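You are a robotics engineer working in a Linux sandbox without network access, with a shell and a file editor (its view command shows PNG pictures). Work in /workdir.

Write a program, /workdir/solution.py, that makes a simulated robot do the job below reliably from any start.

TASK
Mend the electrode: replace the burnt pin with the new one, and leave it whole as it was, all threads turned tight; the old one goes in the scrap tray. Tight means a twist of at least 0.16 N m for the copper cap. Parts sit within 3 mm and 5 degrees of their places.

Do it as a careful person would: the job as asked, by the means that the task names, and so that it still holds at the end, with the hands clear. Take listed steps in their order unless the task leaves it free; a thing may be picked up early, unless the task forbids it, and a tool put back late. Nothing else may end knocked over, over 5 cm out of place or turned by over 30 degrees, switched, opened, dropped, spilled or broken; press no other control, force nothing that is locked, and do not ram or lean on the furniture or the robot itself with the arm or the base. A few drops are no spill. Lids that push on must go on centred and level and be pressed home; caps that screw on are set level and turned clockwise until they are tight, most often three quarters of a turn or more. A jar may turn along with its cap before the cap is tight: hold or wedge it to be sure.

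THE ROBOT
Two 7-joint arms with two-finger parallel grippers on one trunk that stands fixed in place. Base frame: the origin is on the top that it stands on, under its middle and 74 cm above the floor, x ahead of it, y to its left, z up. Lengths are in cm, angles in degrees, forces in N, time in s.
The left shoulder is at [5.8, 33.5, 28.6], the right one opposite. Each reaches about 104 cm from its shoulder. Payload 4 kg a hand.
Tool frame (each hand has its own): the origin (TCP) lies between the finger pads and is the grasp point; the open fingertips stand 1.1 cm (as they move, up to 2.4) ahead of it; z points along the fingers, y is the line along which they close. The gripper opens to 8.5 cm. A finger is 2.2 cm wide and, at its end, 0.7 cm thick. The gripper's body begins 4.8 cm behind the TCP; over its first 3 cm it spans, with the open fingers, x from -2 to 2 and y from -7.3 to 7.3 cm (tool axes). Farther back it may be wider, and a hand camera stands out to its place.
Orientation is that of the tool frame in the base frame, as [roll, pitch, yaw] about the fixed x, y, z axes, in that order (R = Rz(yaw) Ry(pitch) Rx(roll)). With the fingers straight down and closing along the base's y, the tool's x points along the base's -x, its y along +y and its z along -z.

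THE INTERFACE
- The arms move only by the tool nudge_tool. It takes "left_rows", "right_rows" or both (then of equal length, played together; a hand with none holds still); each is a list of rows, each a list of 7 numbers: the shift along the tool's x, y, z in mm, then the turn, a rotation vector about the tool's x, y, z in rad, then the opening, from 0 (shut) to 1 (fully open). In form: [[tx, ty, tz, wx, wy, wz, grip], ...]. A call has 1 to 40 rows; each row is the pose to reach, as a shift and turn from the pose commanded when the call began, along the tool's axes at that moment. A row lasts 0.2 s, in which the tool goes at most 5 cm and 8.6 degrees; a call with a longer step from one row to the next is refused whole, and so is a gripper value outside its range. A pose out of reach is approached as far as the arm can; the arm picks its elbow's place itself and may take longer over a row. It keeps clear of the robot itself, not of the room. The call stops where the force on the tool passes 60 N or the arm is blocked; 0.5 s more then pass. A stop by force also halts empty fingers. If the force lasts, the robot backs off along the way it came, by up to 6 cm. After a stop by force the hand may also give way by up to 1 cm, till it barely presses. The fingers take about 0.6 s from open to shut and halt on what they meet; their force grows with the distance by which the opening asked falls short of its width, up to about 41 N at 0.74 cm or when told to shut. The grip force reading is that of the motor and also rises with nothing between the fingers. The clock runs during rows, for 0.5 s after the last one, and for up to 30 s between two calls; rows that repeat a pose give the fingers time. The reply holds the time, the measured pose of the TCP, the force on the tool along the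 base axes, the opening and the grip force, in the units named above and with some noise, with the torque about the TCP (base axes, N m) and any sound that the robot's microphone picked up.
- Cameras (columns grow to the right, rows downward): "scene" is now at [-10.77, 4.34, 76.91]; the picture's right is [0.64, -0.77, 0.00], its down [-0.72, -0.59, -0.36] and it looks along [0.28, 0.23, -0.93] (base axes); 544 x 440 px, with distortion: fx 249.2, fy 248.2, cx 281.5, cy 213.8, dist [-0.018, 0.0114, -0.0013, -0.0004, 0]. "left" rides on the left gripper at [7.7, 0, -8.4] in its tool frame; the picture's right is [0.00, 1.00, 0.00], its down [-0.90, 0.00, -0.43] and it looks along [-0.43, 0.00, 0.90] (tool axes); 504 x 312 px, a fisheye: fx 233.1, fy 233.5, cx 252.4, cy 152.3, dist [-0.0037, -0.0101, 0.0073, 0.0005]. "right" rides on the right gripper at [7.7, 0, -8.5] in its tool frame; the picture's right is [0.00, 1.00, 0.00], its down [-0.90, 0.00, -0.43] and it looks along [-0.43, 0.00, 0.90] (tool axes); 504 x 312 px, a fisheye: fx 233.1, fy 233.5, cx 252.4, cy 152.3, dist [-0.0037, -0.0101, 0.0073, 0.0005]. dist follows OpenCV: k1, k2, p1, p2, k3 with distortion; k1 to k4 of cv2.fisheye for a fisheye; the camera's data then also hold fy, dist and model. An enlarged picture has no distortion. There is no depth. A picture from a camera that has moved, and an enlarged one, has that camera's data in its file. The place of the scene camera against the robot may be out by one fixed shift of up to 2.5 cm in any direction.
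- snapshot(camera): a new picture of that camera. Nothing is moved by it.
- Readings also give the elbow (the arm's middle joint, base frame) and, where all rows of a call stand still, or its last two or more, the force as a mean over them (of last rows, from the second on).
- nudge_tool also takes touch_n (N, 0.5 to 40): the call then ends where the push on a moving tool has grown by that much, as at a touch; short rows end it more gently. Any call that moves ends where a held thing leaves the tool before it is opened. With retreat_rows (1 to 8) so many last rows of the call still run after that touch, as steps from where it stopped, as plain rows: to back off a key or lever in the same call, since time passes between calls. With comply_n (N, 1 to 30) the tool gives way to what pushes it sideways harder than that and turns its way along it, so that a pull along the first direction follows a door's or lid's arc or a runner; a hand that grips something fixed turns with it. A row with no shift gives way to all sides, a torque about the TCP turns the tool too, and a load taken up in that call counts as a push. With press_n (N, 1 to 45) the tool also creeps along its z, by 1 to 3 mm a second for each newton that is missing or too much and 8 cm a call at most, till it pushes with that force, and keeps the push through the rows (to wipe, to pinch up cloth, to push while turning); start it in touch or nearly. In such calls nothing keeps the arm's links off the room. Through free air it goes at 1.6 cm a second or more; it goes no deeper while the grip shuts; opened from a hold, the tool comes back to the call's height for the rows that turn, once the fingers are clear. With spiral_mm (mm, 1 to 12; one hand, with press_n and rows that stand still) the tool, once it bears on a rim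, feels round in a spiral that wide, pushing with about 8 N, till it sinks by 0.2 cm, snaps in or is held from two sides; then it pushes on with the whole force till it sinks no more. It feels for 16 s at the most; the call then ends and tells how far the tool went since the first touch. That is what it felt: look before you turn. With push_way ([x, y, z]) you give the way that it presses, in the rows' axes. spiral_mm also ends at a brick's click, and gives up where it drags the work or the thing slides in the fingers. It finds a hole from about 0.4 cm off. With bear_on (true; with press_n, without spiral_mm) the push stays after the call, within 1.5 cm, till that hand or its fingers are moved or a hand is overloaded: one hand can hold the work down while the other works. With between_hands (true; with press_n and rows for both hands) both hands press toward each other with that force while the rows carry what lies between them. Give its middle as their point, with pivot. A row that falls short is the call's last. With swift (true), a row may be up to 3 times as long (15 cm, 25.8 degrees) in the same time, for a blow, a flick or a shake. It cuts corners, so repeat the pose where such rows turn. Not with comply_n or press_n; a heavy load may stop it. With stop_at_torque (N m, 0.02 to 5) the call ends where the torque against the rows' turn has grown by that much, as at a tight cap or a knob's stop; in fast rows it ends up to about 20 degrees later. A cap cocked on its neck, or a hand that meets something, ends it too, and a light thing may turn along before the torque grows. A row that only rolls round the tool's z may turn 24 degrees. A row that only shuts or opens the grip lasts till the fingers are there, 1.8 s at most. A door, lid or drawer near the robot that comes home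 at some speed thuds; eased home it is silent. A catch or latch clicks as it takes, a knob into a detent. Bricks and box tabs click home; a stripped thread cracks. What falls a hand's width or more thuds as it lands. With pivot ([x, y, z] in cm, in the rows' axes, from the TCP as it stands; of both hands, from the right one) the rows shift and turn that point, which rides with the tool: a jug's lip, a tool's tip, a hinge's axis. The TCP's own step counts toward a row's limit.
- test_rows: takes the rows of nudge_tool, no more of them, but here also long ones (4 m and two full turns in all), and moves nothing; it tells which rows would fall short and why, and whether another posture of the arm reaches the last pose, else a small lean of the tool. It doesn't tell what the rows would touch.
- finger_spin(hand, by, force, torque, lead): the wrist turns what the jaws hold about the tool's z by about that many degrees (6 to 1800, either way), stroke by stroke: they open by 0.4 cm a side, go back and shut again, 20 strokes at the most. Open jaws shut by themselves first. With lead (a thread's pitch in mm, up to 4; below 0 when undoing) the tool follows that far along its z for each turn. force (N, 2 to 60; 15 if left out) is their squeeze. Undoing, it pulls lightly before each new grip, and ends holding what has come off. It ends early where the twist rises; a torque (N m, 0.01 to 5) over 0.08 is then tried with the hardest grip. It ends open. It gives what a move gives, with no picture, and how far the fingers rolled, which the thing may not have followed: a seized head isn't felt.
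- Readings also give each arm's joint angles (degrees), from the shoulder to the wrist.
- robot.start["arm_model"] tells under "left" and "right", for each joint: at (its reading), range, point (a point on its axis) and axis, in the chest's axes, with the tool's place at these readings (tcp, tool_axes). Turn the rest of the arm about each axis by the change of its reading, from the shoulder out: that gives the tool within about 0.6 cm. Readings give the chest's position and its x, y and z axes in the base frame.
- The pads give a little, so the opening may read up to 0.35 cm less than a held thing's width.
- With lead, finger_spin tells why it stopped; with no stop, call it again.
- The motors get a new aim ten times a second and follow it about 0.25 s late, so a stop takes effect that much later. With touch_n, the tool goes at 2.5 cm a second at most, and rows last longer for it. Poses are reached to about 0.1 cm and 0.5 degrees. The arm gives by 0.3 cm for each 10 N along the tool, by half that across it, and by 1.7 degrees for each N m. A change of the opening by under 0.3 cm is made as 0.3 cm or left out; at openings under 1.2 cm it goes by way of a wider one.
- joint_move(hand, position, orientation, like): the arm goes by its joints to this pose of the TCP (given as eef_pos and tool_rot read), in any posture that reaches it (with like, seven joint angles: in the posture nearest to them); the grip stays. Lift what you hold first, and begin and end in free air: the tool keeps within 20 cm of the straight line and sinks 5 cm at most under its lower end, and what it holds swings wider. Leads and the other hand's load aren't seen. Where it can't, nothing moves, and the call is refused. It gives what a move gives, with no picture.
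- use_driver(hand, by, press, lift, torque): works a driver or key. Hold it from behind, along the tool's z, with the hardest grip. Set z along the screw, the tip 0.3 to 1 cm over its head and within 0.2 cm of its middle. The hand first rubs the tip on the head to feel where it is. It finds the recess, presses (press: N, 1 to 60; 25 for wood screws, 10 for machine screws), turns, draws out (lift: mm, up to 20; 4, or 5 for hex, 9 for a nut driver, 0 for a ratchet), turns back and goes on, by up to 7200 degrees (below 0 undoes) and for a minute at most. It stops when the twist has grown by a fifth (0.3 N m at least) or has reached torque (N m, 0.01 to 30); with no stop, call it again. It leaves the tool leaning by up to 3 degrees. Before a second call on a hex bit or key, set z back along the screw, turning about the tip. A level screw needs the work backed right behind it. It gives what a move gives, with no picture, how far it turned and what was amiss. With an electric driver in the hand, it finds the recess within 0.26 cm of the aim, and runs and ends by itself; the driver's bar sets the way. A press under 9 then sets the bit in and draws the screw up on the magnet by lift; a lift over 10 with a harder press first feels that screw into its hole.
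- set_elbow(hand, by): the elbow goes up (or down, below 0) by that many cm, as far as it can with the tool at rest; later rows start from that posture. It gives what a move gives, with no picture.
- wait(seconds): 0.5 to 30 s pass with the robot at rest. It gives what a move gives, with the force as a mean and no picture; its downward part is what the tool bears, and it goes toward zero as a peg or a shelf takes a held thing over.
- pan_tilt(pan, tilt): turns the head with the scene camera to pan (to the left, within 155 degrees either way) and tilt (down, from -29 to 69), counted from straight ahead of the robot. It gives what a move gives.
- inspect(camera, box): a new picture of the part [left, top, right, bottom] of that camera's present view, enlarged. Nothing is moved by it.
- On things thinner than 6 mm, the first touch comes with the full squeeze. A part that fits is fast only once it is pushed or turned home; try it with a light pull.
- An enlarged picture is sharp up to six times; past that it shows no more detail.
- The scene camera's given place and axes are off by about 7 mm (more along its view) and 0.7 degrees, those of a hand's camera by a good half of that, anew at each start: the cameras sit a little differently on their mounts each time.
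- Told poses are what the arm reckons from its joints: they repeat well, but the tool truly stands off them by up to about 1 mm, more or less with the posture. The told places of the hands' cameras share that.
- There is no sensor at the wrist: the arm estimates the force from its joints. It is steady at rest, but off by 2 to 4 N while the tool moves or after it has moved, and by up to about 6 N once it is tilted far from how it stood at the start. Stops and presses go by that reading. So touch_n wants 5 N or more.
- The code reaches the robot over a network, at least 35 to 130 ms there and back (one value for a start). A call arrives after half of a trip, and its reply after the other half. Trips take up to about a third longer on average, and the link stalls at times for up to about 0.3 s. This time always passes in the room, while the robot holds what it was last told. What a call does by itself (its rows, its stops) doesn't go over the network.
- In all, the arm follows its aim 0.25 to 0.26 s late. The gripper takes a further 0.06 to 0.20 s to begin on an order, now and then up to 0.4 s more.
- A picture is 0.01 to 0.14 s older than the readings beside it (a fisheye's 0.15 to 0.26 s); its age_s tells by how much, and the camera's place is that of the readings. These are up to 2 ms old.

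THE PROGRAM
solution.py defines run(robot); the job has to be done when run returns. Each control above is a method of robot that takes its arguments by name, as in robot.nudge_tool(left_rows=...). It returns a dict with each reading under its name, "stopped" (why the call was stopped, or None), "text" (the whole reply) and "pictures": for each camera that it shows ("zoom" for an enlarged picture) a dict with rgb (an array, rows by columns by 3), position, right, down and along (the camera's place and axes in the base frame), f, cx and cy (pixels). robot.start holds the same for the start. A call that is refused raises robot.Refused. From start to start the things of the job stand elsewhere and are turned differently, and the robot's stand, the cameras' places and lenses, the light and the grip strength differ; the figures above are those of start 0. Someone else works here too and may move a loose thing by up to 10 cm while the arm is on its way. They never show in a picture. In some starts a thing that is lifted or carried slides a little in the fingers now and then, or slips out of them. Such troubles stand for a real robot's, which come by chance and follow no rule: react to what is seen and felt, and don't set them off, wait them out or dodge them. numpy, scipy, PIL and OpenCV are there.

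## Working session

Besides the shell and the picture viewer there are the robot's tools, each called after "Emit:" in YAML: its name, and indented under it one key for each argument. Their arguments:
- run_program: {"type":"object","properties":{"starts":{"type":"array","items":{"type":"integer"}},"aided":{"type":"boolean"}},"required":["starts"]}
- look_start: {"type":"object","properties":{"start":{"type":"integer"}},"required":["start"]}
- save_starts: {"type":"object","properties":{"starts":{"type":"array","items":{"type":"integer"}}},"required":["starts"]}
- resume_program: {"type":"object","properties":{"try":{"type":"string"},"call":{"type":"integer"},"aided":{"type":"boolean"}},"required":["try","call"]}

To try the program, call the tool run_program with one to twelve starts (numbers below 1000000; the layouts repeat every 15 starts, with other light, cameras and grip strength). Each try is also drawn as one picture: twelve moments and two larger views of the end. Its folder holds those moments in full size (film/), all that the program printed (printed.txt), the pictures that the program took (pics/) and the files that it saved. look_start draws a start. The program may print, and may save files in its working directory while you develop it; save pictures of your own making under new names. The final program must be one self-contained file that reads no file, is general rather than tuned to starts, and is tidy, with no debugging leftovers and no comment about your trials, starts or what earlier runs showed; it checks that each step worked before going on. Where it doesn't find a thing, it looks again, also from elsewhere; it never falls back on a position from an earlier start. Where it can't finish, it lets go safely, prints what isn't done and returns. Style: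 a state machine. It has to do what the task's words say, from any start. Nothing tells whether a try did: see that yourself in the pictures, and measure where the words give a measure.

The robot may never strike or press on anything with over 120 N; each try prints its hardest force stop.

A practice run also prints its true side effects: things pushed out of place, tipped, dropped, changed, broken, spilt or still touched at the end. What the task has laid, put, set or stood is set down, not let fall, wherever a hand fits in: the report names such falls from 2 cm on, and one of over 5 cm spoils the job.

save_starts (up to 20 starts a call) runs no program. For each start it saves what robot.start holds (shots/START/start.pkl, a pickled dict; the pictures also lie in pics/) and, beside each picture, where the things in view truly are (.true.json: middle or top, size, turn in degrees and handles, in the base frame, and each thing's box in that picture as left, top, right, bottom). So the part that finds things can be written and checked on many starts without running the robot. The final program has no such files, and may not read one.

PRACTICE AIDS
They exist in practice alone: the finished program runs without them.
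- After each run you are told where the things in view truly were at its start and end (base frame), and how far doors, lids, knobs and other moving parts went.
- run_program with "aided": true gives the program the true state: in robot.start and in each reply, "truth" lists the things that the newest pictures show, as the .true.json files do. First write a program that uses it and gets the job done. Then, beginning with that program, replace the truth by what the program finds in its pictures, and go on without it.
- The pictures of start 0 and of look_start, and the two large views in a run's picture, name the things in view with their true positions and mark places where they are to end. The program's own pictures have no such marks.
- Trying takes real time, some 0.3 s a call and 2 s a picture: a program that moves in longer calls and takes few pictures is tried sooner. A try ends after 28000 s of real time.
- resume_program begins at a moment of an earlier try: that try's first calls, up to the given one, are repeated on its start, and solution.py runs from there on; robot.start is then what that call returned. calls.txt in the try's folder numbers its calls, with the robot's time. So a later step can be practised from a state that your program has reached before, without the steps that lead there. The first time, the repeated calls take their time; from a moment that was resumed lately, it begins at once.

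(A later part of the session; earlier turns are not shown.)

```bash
        self.burnt = Part("burnt pin", PIN, 0.95, 1.31, 2.8, 3.8, "black")
        self.new = Part("new pin", PIN, 0.95, 1.31, 2.8, 3.8, "white")
        self.bench = Bench([self.cap, self.burnt, self.new])

    def use(self, arm):
        """Parks the other arm and brings this one over the bench."""
        if arm is not self.arm:
            for idle in [self.arm] if self.arm else [other for other in self.arms if other is not arm]:
                idle.park()
            self.arm = arm
            arm.swing_to([26.0, 0.0, 28.0], 0.0)
        if not arm.calibrated:
            arm.calibrate()

    # Planning

    def route(self, goal):
        """Waypoints to the goal: up, across at the lowest height that is clear, and down."""
        arm = self.arm
        points = hand_points(arm.width)
        if arm.load:
            points = np.vstack([points, arm.grasp(arm.load.shape.cloud)])
        for z in np.arange(goal.p[2], 32.0, 1.5):
            start, end = arm.aim.at_height(max(z, arm.aim.p[2])), goal.at_height(z)
            swept = np.vstack([pose(points) for pose in [start] + arm.path(start, end, 2.0, 12.0)])
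            gaps = self.bench.gaps(swept)
            if gaps[:-len(ROBOT_BLOCKS)].min() > 1.2 and gaps.min() > 0.0:
                return [start, end, goal]
        return None

    def strain(self, pose, points, but):
        """A cost for how near the hand comes to things and how awkward the pose is for the arm."""
        twist, placed = abs(self.arm.twist(pose)), pose(points)
        if twist > 150 or placed[:, 2].min() < 0.1:
            return np.inf
        gaps = self.bench.gaps(placed, but)
        if gaps.min() < 0.1:
            return np.inf
        wrist = np.linalg.norm((pose(-28.0 * UP) - self.arm.base)[:2])
        return ((np.maximum(1.5 - gaps, 0.0) ** 2).sum() + 0.6 * (twist / 150) ** 2
                + 0.2 * max(25.0 - wrist, 0.0))

    def go_best(self, options, opening, but=None):
        """Takes the hand to the start of the best option that it can do; None if there is none."""
        arm, points = self.arm, hand_points(opening)
        options = list(options)
        poses = [option.make() for option in options]
        costs = np.array([option.cost + abs(arm.twist(pose) - arm.twist(arm.aim)) / 600
                          + max(self.strain(each, points, but) for each in (pose, *option.then))
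                          for option, pose in zip(options, poses)] + [np.inf])
        marks = np.array([pose([[0.0, 0.0, -28.0], [9.0, 0.0, -9.0]]) for pose in poses])
        for _ in range(30):
            best = int(np.argmin(costs))
            if costs[best] == np.inf:
                break
            option, pose = options[best], poses[best]
            way = self.route(pose.shifted(UP * option.rise))
            if way and arm.reaches([*way, pose, *option.then]):
                for waypoint, step in zip(way, (2.0, 3.0, 2.0)):
                    if mismatch(arm.aim, waypoint) > 0.05:
                        arm.move(waypoint, step)
                return option
            costs[best] = np.inf
            costs[:-1] += np.linalg.norm(marks - marks[best], axis=2).max(1) < 6.0
        return None

    def hover(self, place, azimuth=None, height=LOOK_HEIGHT):
        """Brings the camera over a place, on the side of that azimuth if it can; False if not."""
        azimuth = azimuth_of(self.arm.aim) if azimuth is None else azimuth
        inward = unit((np.array([22.0, 0.0, 0.0]) - place) * [1, 1, 0])
        poses = [(Pose(place + inward * back, tool_axes(azimuth + by)).at_height(height),
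                  abs(by) / 60 + back / 4) for back in (0, 5, 10) for by in range(-180, 180, 30)]
        options = [Option(cost, lambda pose=pose: pose) for pose, cost in poses]
        return self.go_best(options, self.arm.width) is not None

    def lookouts(self, place):
        """Goes round a place and then all round the electrode, and yields a view at each stop."""
        centre, azimuth = self.bench.electrode.p, azimuth_of(self.arm.aim)
        stops = [(place, azimuth + by, LOOK_HEIGHT) for by in (0, 110, -110)]
        stops += [(centre + 13.0 * heading(way), by, 24.0)
                  for by in (0, 90 * self.arm.side) for way in (90, -90, 180, 0)]
        for stop in stops:
            if self.hover(*stop):
                yield self.glance()

    # Looking

    def glance(self):
        """A wide view, from which the map of the bench and the tray's place are kept up."""
        view, bench = self.arm.snapshot(), self.bench
        if bench.tray is None or tray_shares(view, bench.tray)[1] > 0.12:
            bench.tray = tray_pose(view) or bench.tray
        bench.observe(view)
        return view

    def hiding(self, part):
        others = [(other.shape, other.pose) for other in self.bench.parts
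                  if other.pose and other is not part]
        return others + [(BODY, self.bench.electrode)]

    def copper_blobs(self, view, part):
        """Rays to the copper patches that no known thing accounts for, the likeliest first."""
        others = [other.cloud() for other in self.bench.parts if other.pose and other is not part]
        mask = view.copper & ~view.hand_shadow() & ~view.shadow(others) & ~self.bench.electrode_shadow(view)
        expected = 12.0 if part is self.cap else 2.0
        ranked = []
        for ray, area in view.blobs(mask, part.heart):
            point, ratio = view.along(ray, part.heart), abs(np.log(area / expected))
            away = np.linalg.norm(point - self.bench.electrode.p)
            if point[0] > -4.0 and away < 40.0 and ratio < 2.3:
                ranked.append((ratio + away / 20, ray))
        return [ray for _, ray in sorted(ranked, key=lambda item: item[0])]

    def identify(self, part, view, ray):
        """Whether the part rests, one way or another, where that ray of the view comes down."""
        close = self.arm.zoom(view.along(ray, part.heart + 0.5), 5.5)
        if close is None:
            return False
        tops = {self.bench.support(view.along(ray, z)) for z in (1.0, PLATE_TOP + 1.0)}
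        shifts = lattice(span(0.9, 0.06), span(0.9, 0.06), [0.0])
        best, best_share = None, GOOD_FIT
        for turns in part.stances():
            for top in tops:
                heart = turns[0] @ (UP * part.heart)
                centre = view.along(ray, top + heart[2] - (part.shape.cloud @ turns[0].T)[:, 2].min())
                starts = [Pose(centre - R @ (UP * part.heart), R) for R in turns]
                pose, share = fit([close], part.shape, starts, shifts, part.spread(starts[0]),
                                  hiding=self.hiding(part), blur=2.5)
                if share > best_share and part.looks_right(close, pose):
                    best, best_share = pose, share
            if best_share > GOOD_FIT + 0.15:
                break
        part.pose = best or part.pose
        return best is not None

    def recheck(self, part):
        """Whether the part is still about where it was; its pose is then made exact."""
        close = self.arm.zoom(part.middle(), 3.6)
        if close is None:
            return False
        shifts = lattice(span(0.5, 0.04), span(0.5, 0.04), [0.0])
        pose, share = fit([close], part.shape, [part.pose], shifts, part.spread(part.pose),
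                          hiding=self.hiding(part))
        if share > GOOD_FIT - 0.1:
            part.pose = pose
        return share > GOOD_FIT - 0.1

    def see_on_electrode(self, part):
        """Whether the part sits on the electrode, seated or not; its pose is then made exact."""
        seat = self.bench.electrode.p + UP * (CAP_SEAT if part is self.cap else PIN_SEAT)
        close = self.arm.zoom(seat + UP * 2.5, 3.8)
        if close is None:
            return False
        starts = [Pose(seat, R) for R in part.stances()[0]]
        shifts = lattice(span(0.18, 0.06), span(0.18, 0.06), np.arange(-0.12, 2.2, 0.06))
        pose, share = fit([close], part.shape, starts, shifts, part.spread(starts[0]),
                          hiding=self.hiding(part))
        if share > GOOD_FIT and part.looks_right(close, pose):
            part.pose = pose
            return True
        return False

    def spot(self, part, view):
        """Whether the part can be made out from where the hand is now."""
        place = part.pose.p if part.pose else part.lost_at
        if place is not None and np.linalg.norm((place - self.bench.electrode.p)[:2]) < 3.0:
            if self.see_on_electrode(part):
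                return True
        elif part.pose and self.recheck(part):
            return True
        part.pose, part.lost_at = None, place
        return any(self.identify(part, view, ray) for ray in self.copper_blobs(view, part)[:3])

    def find(self, part):
        place = part.pose.p if part.pose else part.lost_at
        views = self.lookouts(self.bench.electrode.p if place is None else place)
        if not any(self.spot(part, view) for view in views):
            raise Setback(f"the {part.name} is nowhere to be seen")

    def find_tray(self):
        place = (self.bench.tray or self.bench.electrode).p
        for view in self.lookouts(place):
            pose = tray_pose(view)
            if pose:
                self.bench.tray = pose
                return view
        raise Setback("the scrap tray is nowhere to be seen")

    def see_grasp(self):
        """Measures how the load sits in the fingers now, as it may have slid."""
        arm, shape = self.arm, self.arm.load.shape
        close = arm.zoom((arm.tool @ arm.grasp)(UP * shape.length / 2), 3.2)
        arm.feel_load()
        axes, start = turn(UP * azimuth_of(close.tool)), close.tool @ arm.grasp
        sideways = 0.02 + 0.1 * abs(close.tool.R[2, 0]) if shape is PIN else 0.2
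        shifts = lattice(span(sideways, 0.05), [0.0], np.arange(-1.6, 0.4, 0.04)) @ axes.T
        pose, share = fit([close], shape, [start], shifts, [sideways, 0.02, 0.5, 0.3, 0.4, 0.5], axes)
        if share < 0.45:
            middle = UP * shape.length / 2
            turns = [turn(axes[:, 1] * by) @ start.R for by in range(-24, 25, 4)]
            starts = [Pose(start(middle) - R @ middle, R) for R in turns]
            shifts = lattice(span(0.6, 0.06), [0.0], np.arange(-1.6, 0.4, 0.06)) @ axes.T
            loose, better = fit([close], shape, starts, shifts, [0.1, 0.02, 0.5, 0.3, 2.0, 0.5], axes)
            pose, share = (loose, better) if better > share + 0.1 else (pose, share)
        if share > 0.3:
            arm.grasp = close.tool.inverse() @ pose

    # Picking up

    def grip_pose(self, part, azimuth, lean):
        """The tool pose for a grip; the azimuth counts from the part's own direction, if any."""
        pose, tip = part.pose, fingertip(part.width)
        if 30 < pose.tilt < 150:
            R = tool_axes(bearing(pose.axis) + azimuth, lean)
            point = pose(UP * part.hold_lying) - UP * 0.8 * part.shape.radius.max()
            return pads_at(R, point, part.width, [-np.clip(R[2, 0] / 0.3, -1, 1) * 1.1, 0.0, tip])
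        R = tool_axes(azimuth + (bearing(pose.R[:, 0]) if part is self.cap else 0.0), lean)
        point = pose(UP * (part.hold_upright if pose.tilt < 90 else 2.3))
        return pads_at(R, point, part.width, [0.0, 0.0, tip - 1.0])

    def grips(self, part):
        """The ways to take the part.  One that lies is taken aslant, so that it can be stood up."""
        if 30 < part.pose.tilt < 150:
            leans = {0: 0.0, 25: 0.5, 50: 1.0} if part is self.burnt else {50: 0.0, 40: 0.6, 0: 5.0, 20: 5.5}
            ways = [(cost, 180, lean) for lean, cost in leans.items()]
            ways += [(cost + 0.7 * (lean > 0), 0, -lean) for lean, cost in leans.items()]
        else:
            leans = (45, -45) if part.pose.tilt > 90 else (0, 15, -15, 30, -30)
            ways = [(abs(lean) / 12, azimuth, lean) for lean in leans
                    for azimuth in range(0, 360, 60 if part is self.cap else 20)]
        rise = part.cloud()[:, 2].max() + 1.5 - part.pose.p[2] - (0 if part.pose.tilt > 30 else part.hold_upright)
        for cost, azimuth, lean in ways:
            make = partial(self.grip_pose, part, azimuth, lean)
            pose = make()
            sight = segment(pose(self.arm.mount.p), part.middle(), 15)[0]
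            blind = BODY.holds(self.bench.electrode.inverse()(sight), -1.0).any()
            yield Option(cost + 1.5 * (blind and not self.bench.on_electrode(part.pose)),
                         make, max(rise, 3.0) + 1.0, [pose.shifted(UP * 9.0)])

    def hold(self, part):
        """Takes note that the shut fingers hold the part, centred and squared between them."""
        arm = self.arm
        grasp = arm.tool.inverse() @ part.pose
        spin = 30.0 if arm.width > part.width + 0.25 else 0.0
        R = turn([0.0, -slant_of(grasp), 0.0]) @ np.diag([1.0, -1.0, -1.0]) @ turn(UP * spin)
        arm.load, arm.grasp, part.pose = part, Pose(grasp.p * [1, 0, 1], R), None

    def pick_up(self, part):
        """Takes the part from where it was just seen; False if this arm can't get at it."""
        arm, opening = self.arm, part.width + 1.7
        arm.grip(opening)
        option = self.go_best(self.grips(part), opening, part)
        if option is None:
            return False
        on_electrode = self.bench.on_electrode(part.pose)
        if not on_electrode and not self.recheck(part):
            raise Setback(f"the {part.name} is no longer where it was")
        arm.move(option.make().shifted(UP * (option.rise - 1.0)), 1.5, within=0.08)
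        if not arm.lower(option.make(), 8.0, 0.25):
            raise Setback(f"the hand met something on its way down to the {part.name}")
        if not on_electrode and not self.recheck(part):
            raise Setback(f"the {part.name} is no longer where it was")
        if mismatch(arm.tool, option.make()) > 0.06:
            arm.move(option.make(), 0.3, within=0.06)
        arm.grip(0.0)
        if not part.width - 0.25 < arm.width < 2 * part.shape.radius.max() + 0.6:
            raise Setback(f"the fingers missed the {part.name}")
        self.hold(part)
        self.lift(NECK_TOP if on_electrode and part is not self.cap else 11.9 if on_electrode else 2.0)
        return True

    def lift(self, top):
        """Draws the load slowly straight up till it is well above that height."""
        arm = self.arm
        lowest = (arm.aim @ arm.grasp)(arm.load.shape.cloud)[:, 2].min()
        arm.move(arm.aim.shifted(UP * max(top + 1.6 - lowest, 1.0)), 0.7)
        self.see_grasp()

    # Putting down

    def put_pose(self, point, azimuth, tilt):
        """The tool pose that rests the load at the point, tilted toward the azimuth."""
        shape = self.arm.load.shape
        R = tool_axes(azimuth, slant_of(self.arm.grasp) - tilt)
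        load = Pose(R=R) @ self.arm.grasp
        middle = load.p + heading(azimuth) * np.sign(tilt) * shape.length / 2
        return Pose([*(point - middle)[:2], point[2] - load(shape.cloud)[:, 2].min()], R)

    def puts(self, point, tilts, rise, cost=0.0):
        """The ways to put the load at the point; tilts gives each allowed tilt its cost."""
        for tilt, more in tilts.items():
            lean = abs(wrap(slant_of(self.arm.grasp) - tilt))
            for azimuth in range(0, 360, 20) if lean < 58 else ():
                yield Option(cost + more + lean / 60, partial(self.put_pose, point, azimuth, tilt), rise)

    def carry(self, options):
        """Brings the load over its place and returns the option taken."""
        option = self.go_best(options, self.arm.width + 1.5)
        if option is None:
            raise Setback(f"there is no way to put the {self.arm.load.name} down")
        self.see_grasp()
        return option

    def touch_down(self, option, near, force):
        """Lines the load up near its place and lowers it; False if it sticks on the way."""
        goal = option.make()
        self.arm.move(goal.shifted(UP * near), 1.0, within=0.04)
        return self.arm.lower(goal.shifted(UP * -0.2), force, 0.45)

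    def let_go(self):
        """Opens the fingers and draws the hand up out of the way."""
        arm = self.arm
        if arm.load:
            arm.load.pose, arm.load = arm.tool @ arm.grasp, None
        arm.grip(arm.width + 1.5)
        arm.move(arm.aim.shifted(UP * 5.0), 1.0)

    def set_down(self):
        """Stands the load on a free spot, or lays it there if it is held too far aslant."""
        part, upright = self.arm.load, abs(slant_of(self.arm.grasp)) < 58
        options = []
        for spot, cost in self.bench.spots(part):
            options += self.puts(spot, {0: 0.0} if upright else {90: 0.0, -90: 0.0}, 4.5, cost)
        if not upright:
            options = [self.with_next_grip(option, part) for option in options]
        if not self.touch_down(self.carry(options), 0.8, 6.0):
            self.bench.mark_taken((self.arm.tool @ self.arm.grasp).p)
            raise Setback(f"the {part.name} met something above the bench")
        self.let_go()
        if upright:
            part.pose = Pose(part.pose.p * [1, 1, 0], turn(UP * bearing(part.pose.R[:, 0])))
        else:
            part.pose, part.lost_at = None, part.pose.p

    def with_next_grip(self, option, part):
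        """The option, on the terms that the part can be taken aslant from where it lays it."""
        part.pose = option.make() @ self.arm.grasp
        grip, part.pose = self.grip_pose(part, 180, 50), None
        return option._replace(then=[grip.shifted(UP * 0.3)])


# ---------------------------------------------------------------------------- the state machine

class Job(Handler):
    """Each state is a method that does one step and returns the name of the next state.

    A state that meets a setback is followed by the one that AFTER_SETBACK names, if the hand is
    empty, or else by itself; the states that take a part all begin by looking where it is.
    """

    AFTER_SETBACK = {"stow_cap": "unscrew", "scrap": "take_burnt", "insert": "take_new",
                     "put_cap": "take_cap", "tighten": "take_cap"}
    MAX_VISITS = 8

    def __init__(self, robot):
        super().__init__(robot)
        self.worker = None
        self.scrapped = self.seated = self.tight = self.resisted = False
        self.misses = 0

    def survey(self):
        self.use(self.arms[0])
        for y, azimuth in ((8, 0), (-10, 0), (22, 0), (8, 70), (-8, 70)):
            if self.hover(np.array([21.0, y, 0.0]), azimuth, 26.0) and self.spot_electrode(self.glance()):
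                break
        else:
            raise Setback("the electrode is nowhere to be seen")
        if self.bench.tray is None:
            self.find_tray()
        self.worker = max(self.arms, key=lambda arm: min(
            np.linalg.norm(self.bench.electrode.p - arm.base) - 5.0,
            np.linalg.norm(self.bench.tray.p - arm.base)))
        return "measure"

    def spot_electrode(self, view):
        blobs = view.blobs(view.copper & ~view.hand_shadow(), 7.0)
        for ray, area in sorted(blobs, key=lambda blob: abs(np.log(blob[1] / 18.0)))[:3]:
            point = view.along(ray, 7.0)
            close = self.arm.zoom(point, 6.0) if area > 6.0 and point[0] > 3.0 else None
            if close:
                shifts = lattice(span(2.5, 0.06), span(2.5, 0.06), [0.0])
                pose, share = fit([close], WHOLE, [Pose(point * [1, 1, 0])], shifts, [0.5, 0.5, 0, 0, 0, 0])
                if share > GOOD_FIT:
                    self.place_electrode(plate_pose(view, pose.p))
                    return True
        return False

    def place_electrode(self, pose):
        self.bench.electrode = pose
        self.cap.pose, self.burnt.pose = pose.shifted(UP * CAP_SEAT), pose.shifted(UP * PIN_SEAT)

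    def measure(self):
        """Fixes the electrode's axis from three sides, and makes sure that the new pin is there."""
        self.use(self.worker)
        electrode, views = self.bench.electrode, []
        middle = bearing(electrode.p - self.arm.base)
        for by in (-120, 0, 120):
            if self.hover(electrode.p, middle + by * self.arm.side, 16.0):
                views.append(self.arm.zoom(electrode.p + UP * 8.0, 3.8))
                view = self.glance()
                if self.new.pose is None:
                    self.spot(self.new, view)
        if not views:
            raise Setback("the electrode is out of reach")
        shifts = lattice(span(0.6, 0.03), span(0.6, 0.03), [0.0])
        pose, share = fit(views, WHOLE, [electrode], shifts, [0.5, 0.5, 0.1, 0, 0, 0])
        if share < GOOD_FIT:
            return "survey"
        self.place_electrode(pose.at_height(0.0))
        if self.new.pose is None:
            self.find(self.new)
        return "unscrew"

    def straddle_cap(self, stroke):
        """Lowers the open fingers beside two flats of the cap, where such strokes are free."""
        arm, cap = self.arm, self.cap
        cap.pose = Pose(self.bench.electrode.p + UP * cap.pose.p[2], turn(UP * bearing(cap.pose.R[:, 0])))
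        arm.grip(4.5)
        starts = [self.grip_pose(cap, azimuth, 0.0) for azimuth in range(0, 360, 60)]
        option = self.go_best([Option(0.0, lambda start=start: start, 6.5,
                                      [start.rolled(stroke * share) for share in (0.33, 0.67, 1.0)])
                               for start in starts if abs(arm.twist(start) - stroke) < 150], 4.5, cap)
        if option is None:
            raise Setback("the hand can't turn round the cap")
        arm.move(option.make().shifted(UP * 3.2), 1.5, within=0.08)
        if not arm.lower(option.make(), 8.0, 0.25):
            raise Setback("the hand met something on its way down to the cap")
        arm.move(option.make(), 0.3, within=0.05)

    def grip_flats(self, opening):
        self.arm.grip(opening)
        if abs(self.arm.width - self.cap.width) > 0.15:
            raise Setback("the fingers are not on the cap's flats")

    def unscrew(self):
        """Turns the cap back, stroke by stroke, till it follows a light pull."""
        self.use(self.worker)
        self.find(self.cap)
        if not self.bench.on_electrode(self.cap.pose):
            return "take_burnt"
        arm = self.arm
        self.straddle_cap(-120.0)
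        for _ in range(15):
            self.grip_flats(0.0)
            low = arm.tool.p[2]
            if not arm.roll(-120.0):
                raise Setback("the cap does not turn")
            turned = arm.aim
            arm.play([turned.shifted(UP * 0.4)] * 3)
            if arm.tool.p[2] - low > 0.3:
                self.cap.pose = arm.tool @ Pose(UP * (fingertip(arm.width) + self.cap.hold_upright),
                                                np.diag([1.0, -1.0, -1.0]))
                self.hold(self.cap)
                self.lift(PIN_SEAT + PIN.length)
                return "stow_cap"
            arm.play([turned.shifted(UP * PITCH / 3)])
            arm.grip(4.5)
            arm.roll(120.0)
        raise Setback("the cap does not come off")

    def stow_cap(self):
        self.set_down()
        return "take_burnt"

    def fetch(self, part):
        """Picks the part up, with the other arm if the working one can't get at it."""
        for arm in sorted(self.arms, key=lambda arm: arm is not self.worker):
            if arm is not self.arm:
                self.use(arm)
                self.find(part)
            if self.pick_up(part):
                return
        raise Setback(f"neither hand can get at the {part.name}")

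    def must_regrip(self):
        return self.arm is not self.worker or abs(slant_of(self.arm.grasp)) > 33

    def scrap_in_tray(self):
        """Whether a look into the tray shows a pin's collar lying there."""
        view = self.find_tray()
        return any(self.bench.in_tray(view.along(ray, 1.1)) for ray in self.copper_blobs(view, self.burnt))

    def take_burnt(self):
        self.use(self.worker)
        if self.burnt.pose is None and self.scrap_in_tray():
            self.scrapped = True
            return "finish" if self.tight else "take_new"
        self.scrapped = False
        self.find(self.burnt)
        self.fetch(self.burnt)
        return "scrap"

    def scrap(self):
        """Rests the burnt pin on the tray's floor, lying or well tilted, and lets go."""
        self.find_tray()
        tray = self.bench.tray
        tilts = {90: 0.0, -90: 0.0, 70: 0.3, -70: 0.3, 50: 0.5, -50: 0.5, 40: 1.2, -40: 1.2}
        options = [option for along in (0.0, -2.0, 2.0)
                   for option in self.puts(tray([0.0, along, TRAY_FLOOR]), tilts, 5.0, abs(along) / 6)]
        option = self.carry(options)
        self.check_tray(tray)
        if not self.touch_down(option, 1.0, 6.0):
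            raise Setback("the burnt pin met something above the tray's floor")
        self.check_tray(tray)
        self.let_go()
        self.burnt.pose, self.burnt.lost_at = None, tray.p
        return "take_burnt"

    def check_tray(self, tray):
        red, other = tray_shares(self.arm.snapshot(), tray)
        if other > 0.35 * (red + other):
            raise Setback("the scrap tray is no longer where it was")

    def take_new(self):
        self.use(self.worker)
        self.find(self.new)
        pose = self.new.pose
        self.seated = self.bench.on_electrode(pose) and pose.p[2] < PIN_SEAT + 0.3 and pose.tilt < 5
        if self.seated:
            self.misses = 0
            return "take_cap"
        self.fetch(self.new)
        return "insert"

    def put_on_electrode(self, height, clear):
        """Lowers the load down the electrode's axis to that height, feeling for it if it sticks."""
        arm, part = self.arm, self.arm.load
        option = self.carry(self.puts(self.bench.electrode.p + UP * height, {0: 0.0}, clear + 2.0 - height))
        if not self.touch_down(option, clear + 0.4 - height, 7.0):
            way = (arm.aim.R.T @ -UP).tolist()
            arm.play([arm.aim] * 2, press_n=10.0, spiral_mm=4.0, push_way=way)
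            self.see_grasp()
            if (arm.tool @ arm.grasp).p[2] > height + 0.35:
                self.lift(clear)
                self.remeasure()
                raise Setback(f"the {part.name} does not go down on the electrode")
        self.let_go()

    def remeasure(self):
        """Fixes the electrode's axis anew from beside it, with the arm as it is now."""
        arm, electrode = self.arm, self.bench.electrode
        arm.move(arm.aim.shifted(-3.5 * heading(azimuth_of(arm.aim))), 2.0)
        close = arm.zoom(electrode.p + UP * 7.0, 3.8)
        hiding = [(arm.load.shape, arm.tool @ arm.grasp)] + self.hiding(None)[:-1]
        shifts = lattice(span(0.4, 0.03), span(0.4, 0.03), [0.0])
        pose, share = fit([close], BODY, [electrode], shifts, [0.3, 0.3, 0, 0, 0, 0], hiding=hiding)
        if share > GOOD_FIT:
            self.bench.electrode = pose

    def insert(self):
        if self.must_regrip():
            self.set_down()
        else:
            self.put_on_electrode(PIN_SEAT, NECK_TOP)
        return "take_new"

    def take_cap(self):
        self.use(self.worker)
        self.find(self.cap)
        pose = self.cap.pose
        level = pose.p[2] < THREAD_START + 0.35 and pose.tilt < 3
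        if self.bench.on_electrode(pose) and (level or pose.p[2] < THREAD_START - 0.05):
            return "tighten"
        self.fetch(self.cap)
        return "put_cap"

    def put_cap(self):
        self.resisted = False
        if self.must_regrip():
            self.set_down()
        else:
            self.put_on_electrode(THREAD_START, PIN_SEAT + PIN.length)
        return "take_cap"

    def meets_resistance(self, angle, step):
        """Turns the cap on; True if the twist rises or the flats begin to wedge the jaws apart."""
        width = self.arm.width
        return not self.arm.roll(angle, step, stop_at_torque=0.4) or self.arm.width > width + 0.08

    def tighten(self):
        """Screws the cap on till it resists.  It is tight if, down on its seat, it resists at once."""
        arm = self.arm
        if self.resisted:
            self.resisted = False
            self.tight = self.cap.pose.p[2] < CAP_SEAT + 0.2
            return "take_burnt" if self.tight else "unscrew"
        foot = self.cap.pose.p[2]
        self.straddle_cap(120.0)
        for stroke in range(11):
            self.grip_flats(2.7)
            arm.play([arm.aim.shifted(UP * -0.12)])
            first = 0.0 if stroke else 20.0
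            self.resisted = stroke == 0 and self.meets_resistance(first, 2.5)
            if self.resisted or self.meets_resistance(120.0 - first, 10.0):
                break
            sunk = np.clip(foot - CAP_SEAT, 0.0, PITCH / 3)
            foot -= sunk
            arm.play([arm.aim.shifted(UP * (0.12 - sunk))])
            arm.grip(4.5)
            arm.roll(-120.0)
        self.let_go()
        return "take_cap"

    def finish(self):
        self.clear_hands()
        print("Done: the new pin is in, the cap is tight and the burnt pin lies in the scrap tray.")
        return None

    def recover(self, state):
        """Frees the fingers unless they carry something, and names the state to go on with."""
        arm = self.arm
        if arm and arm.load:
            return state if state in self.AFTER_SETBACK else {
                self.cap: "put_cap" if self.seated else "stow_cap", self.burnt: "scrap", self.new: "insert"}[arm.load]
        if arm and arm.opening < arm.width - 0.1:
            self.let_go()
        return self.AFTER_SETBACK.get(state, state)

    def clear_hands(self):
        if self.arm and self.arm.aim.p[2] < 24.0:
            self.arm.move(self.arm.aim.at_height(24.0), 2.0)

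    def give_up(self, robot):
        """Puts down what is held, draws the hand back and tells what is left to do."""
        for step in (self.set_down, self.set_down, self.clear_hands):
            try:
                if step == self.clear_hands or (self.arm and self.arm.load):
                    step()
            except (Setback, robot.Refused) as trouble:
                print(f"While stopping: {trouble}")
        steps = {"the burnt pin is not in the scrap tray": self.scrapped,
                 "the new pin is not in the electrode": self.seated,
                 "the cap is not screwed on tight": self.tight}
        print("Not finished: " + "; ".join(step for step, done in steps.items() if not done) + ".")


def run(robot):
    job = Job(robot)
    state, failed, visits = "survey", False, Counter()
    while state:
        visits[state] += 1
        if visits[state] > job.MAX_VISITS:
            job.give_up(robot)
            return
        try:
            if failed:
                failed, state = False, job.recover(state)
            state = getattr(job, state)()
        except (Setback, robot.Refused) as trouble:
            print(f"{state}: {trouble}")
            failed = True
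EOF
python - <<'EOF'
s=open('a_geometry.py').read()
s=s.replace("from collections import Counter\n","from collections import Counter, namedtuple\nfrom functools import partial\n")
open('a_geometry.py','w').write(s)
s=open('c_bench.py').read()
s=s.replace('''    def spread(self):
        """How far its pose may be off, as it rests now."""
        if self.pose.p[2] > PIN_SEAT - 0.5:''','''    def spread(self, pose):
        """How far such a resting pose may be off."""
        if pose.p[2] > PIN_SEAT - 0.5:''').replace("if 15 < self.pose.tilt < 165:","if 15 < pose.tilt < 165:")
s=s.replace('''    def blocks(self, but=None):''','''    def mark_taken(self, point):
        self.bare &= np.linalg.norm((self.CELLS - point)[..., :2], axis=2) > 2.5

    def blocks(self, but=None):''')
open('c_bench.py','w').write(s)
EOF
cat > ../debug.py <<'EOF'


# ---- development only
import builtins as _b, time as _time, traceback as _tb, sys as _sys, pickle as _pk
_log=open('log.txt','w'); _n=[0]; _last={}
def _l(*a): _b.print(*a,file=_log,flush=True)
def print(*a): _l('PRINT',*a); _b.print(*[str(x)[:110] for x in a])
def _f(v,n=2): return '['+' '.join('%.*f'%(n,x) for x in np.ravel(v))+']'
_fit=fit
def fit(views,shape,starts,shifts,spread,axes=np.eye(3),hiding=(),**kw):
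    t=_time.process_time(); pose,share=_fit(views,shape,starts,shifts,spread,axes,hiding,**kw); _n[0]+=1
    who=_sys._getframe(1).f_code.co_name; name=[k for k in('CAP','PIN','BODY','WHOLE','OPEN_PADS') if globals()[k] is shape][0]
    extra=''
    if who=='see_grasp': g=views[0].tool.inverse()@pose; extra='grasp %s slant %.1f'%(_f(g.p),slant_of(g))
    mid=pose(UP*getattr(shape,'length',0)/2)
    tr=[t_ for t_ in _last.get('truth') or [] if t_['name'] in {'CAP':['copper cap'],'PIN':['pin','burnt pin']}.get(name,[])]
    if tr:
        t_=min(tr,key=lambda t_:np.linalg.norm(mid-t_['centre'])); extra+=' ERR %s tilt %s %s'%(_f(mid-t_['centre']),t_['tilt'],t_['name'])
    _l('FIT',_n[0],who,name,'q%.2f'%share,_f(pose.p),'tilt %.1f yaw %.0f'%(pose.tilt,bearing(pose.R[:,0])),extra,'%.1fs'%(_time.process_time()-t))
    im=np.ascontiguousarray(views[0].picture['rgb']).astype(np.uint8).copy()
    for u in Outline(views[0],shape,pose,hiding).pixels: cv2.circle(im,(int(round(u[0]*16)),int(round(u[1]*16))),14,(0,255,255),-1,cv2.LINE_AA,4)
    cv2.imwrite('fit_%03d.jpg'%_n[0],im[...,::-1])
    return pose,share
class _Robot:
    def __init__(s,r): s.r=r; s.start=r.start; s.Refused=r.Refused; s.k=0
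    def __getattr__(s,name):
        def call(**kw):
            try: r=getattr(s.r,name)(**kw)
            except s.Refused as e: _l('REFUSED',name,str(e)[:200]); raise
            s.k+=1
            if name=='test_rows': _l('  test',r['text'][:170].replace('\n',' ')); return r
            if 'truth' in r and r.get('pictures'): _last['truth']=r['truth']
            h=kw.get('hand') or kw.get('camera') or ('left' if 'left_rows' in kw else 'right')
            if name in('inspect','snapshot'): _l('  %d %s'%(s.k,name)); return r
            P=Pose(r[h+'_eef_pos'],Rotation.from_euler('xyz',r[h+'_tool_rot'],degrees=True).as_matrix())
            ex=' | '.join(l.split('; the commanded')[0][:200] for l in r['text'].split('\n') if not l.startswith(('left_','right_','clock','chest','head','stops so')) and 'joints allow' not in l)
            _l('  %d t%.0f %s %s%s az%.1f ln%.1f F%s Tz%.2f w%.2f gf%.0f'%(s.k,r['clock'],name[:5],h[0],_f(P.p),wrap(azimuth_of(P)),lean_of(P),_f(r[h+'_force'],0),r[h+'_torque'][2],r[h+'_grip_width'],r[h+'_gripper_force']),*[k for k in kw if not k.endswith('rows') and name=='nudge_tool'],('>> '+ex) if ex else '')
            return r
        return call
def _state(name):
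    f=getattr(Job,name)
    def g(self,*a): _l('STATE',name); return f(self,*a)
    setattr(Job,name,g)
for _s in 'survey measure unscrew stow_cap take_burnt scrap take_new insert take_cap put_cap tighten finish recover'.split(): _state(_s)
_lr=Part.looks_right
def _looks(self,view,pose):
    ok=_lr(self,view,pose)
    if self.shaft: _l('   colour',self.name,ok,'light %.2f'%np.median(view.read(view.light,pose(np.vstack([circle(0.2,z,6) for z in (4.4,4.7,5.0)])))))
    elif not ok: _l('   colour cap False')
    return ok
Part.looks_right=_looks
_run=run
def run(robot):
    try: _run(_Robot(robot))
    except Exception: _l(_tb.format_exc()); raise
EOF
cat > ../mk.sh <<'EOF'
#!/bin/bash
cd /workdir/dev
if [ "$1" = final ]; then cat src/[a-e]_*.py > ../solution.py; else cat src/[a-e]_*.py debug.py > ../solution.py; fi
python -m pyflakes ../solution.py 2>/dev/null; python -c "compile(open('../solution.py').read(),'s','exec')"; wc -l ../solution.py
EOF
chmod +x ../mk.sh; ../mk.sh; df -h /workdir | tail -1
```

```text
1536 ../solution.py
/dev/vda        252G  2.1G   80G   3% /
```

Emit:
run_program:
  starts: [1]
  aided: true

```text
start 1: the program crashed; ended at 21 s after 4 calls; force stops 0; side effects: none; picture: runs/016_start1/film.png
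truly, at the start (base frame, cm): pin middle [18.5, 1.3, 2.8], turned -58.0 degrees; copper cap middle [14.5, 8.0, 8.5], turned 90.0 degrees; burnt pin middle [14.5, 8.0, 9.1], turned 90.0 degrees; scrap top [15.5, -8.0, 0.4], turned 90.0 degrees; scrap tray middle [15.5, -8.0, 1.4], turned 90.0 degrees; pin stand middle [16.5, 23.0, 0.8], turned 90.0 degrees
truly, at the end (base frame, cm): pin middle [18.5, 1.3, 2.8], turned -58.0 degrees; copper cap middle [14.5, 8.0, 8.5], turned 90.0 degrees; burnt pin middle [14.5, 8.0, 9.1], turned 90.0 degrees; scrap top [15.5, -8.0, 0.4], turned 90.0 degrees; scrap tray middle [15.5, -8.0, 1.4], turned 90.0 degrees; pin stand middle [16.5, 23.0, 0.8], turned 90.0 degrees
Traceback (most recent call last):
  File "solution.py", line 1535, in run
    try: _run(_Robot(robot))
         ~~~~^^^^^^^^^^^^^^^
  File "solution.py", line 1478, in run
    state = getattr(job, state)()
  File "solution.py", line 1523, in g
    def g(self,*a): _l('STATE',name); return f(self,*a)
                                             ~^^^^^^^^^
  File "solution.py", line 1192, in survey
    self.use(self.arms[0])
    ~~~~~~~~^^^^^^^^^^^^^^
  File "solution.py", line 843, in use
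    arm.calibrate()
    ~~~~~~~~~~~~~^^
  File "solution.py", line 790, in calibrate
    pictures = [self.zoom(self.tool([0.5, side * 4.5, -0.7]), 2.7).picture for side in (1, -1)]
                ~~~~~~~~~^^^^^^^^^^^^^^^^^^^^^^^^^^^^^^^^^^^^^^^^^
  File "solution.py", line 784, in zoom
    return View(self.reply["pictures"]["zoom"], self.tool, self.mount, self.width)
                                                ^^^^^^^^^
  File "solution.py", line 665, in tool
    turned = Rotation.from_euler("xyz", self.reply[self.name + "_tool_rot"], degrees=True)
                                        ~~~~~~~~~~^^^^^^^^^^^^^^^^^^^^^^^^^
KeyError: 'right_tool_rot'
```

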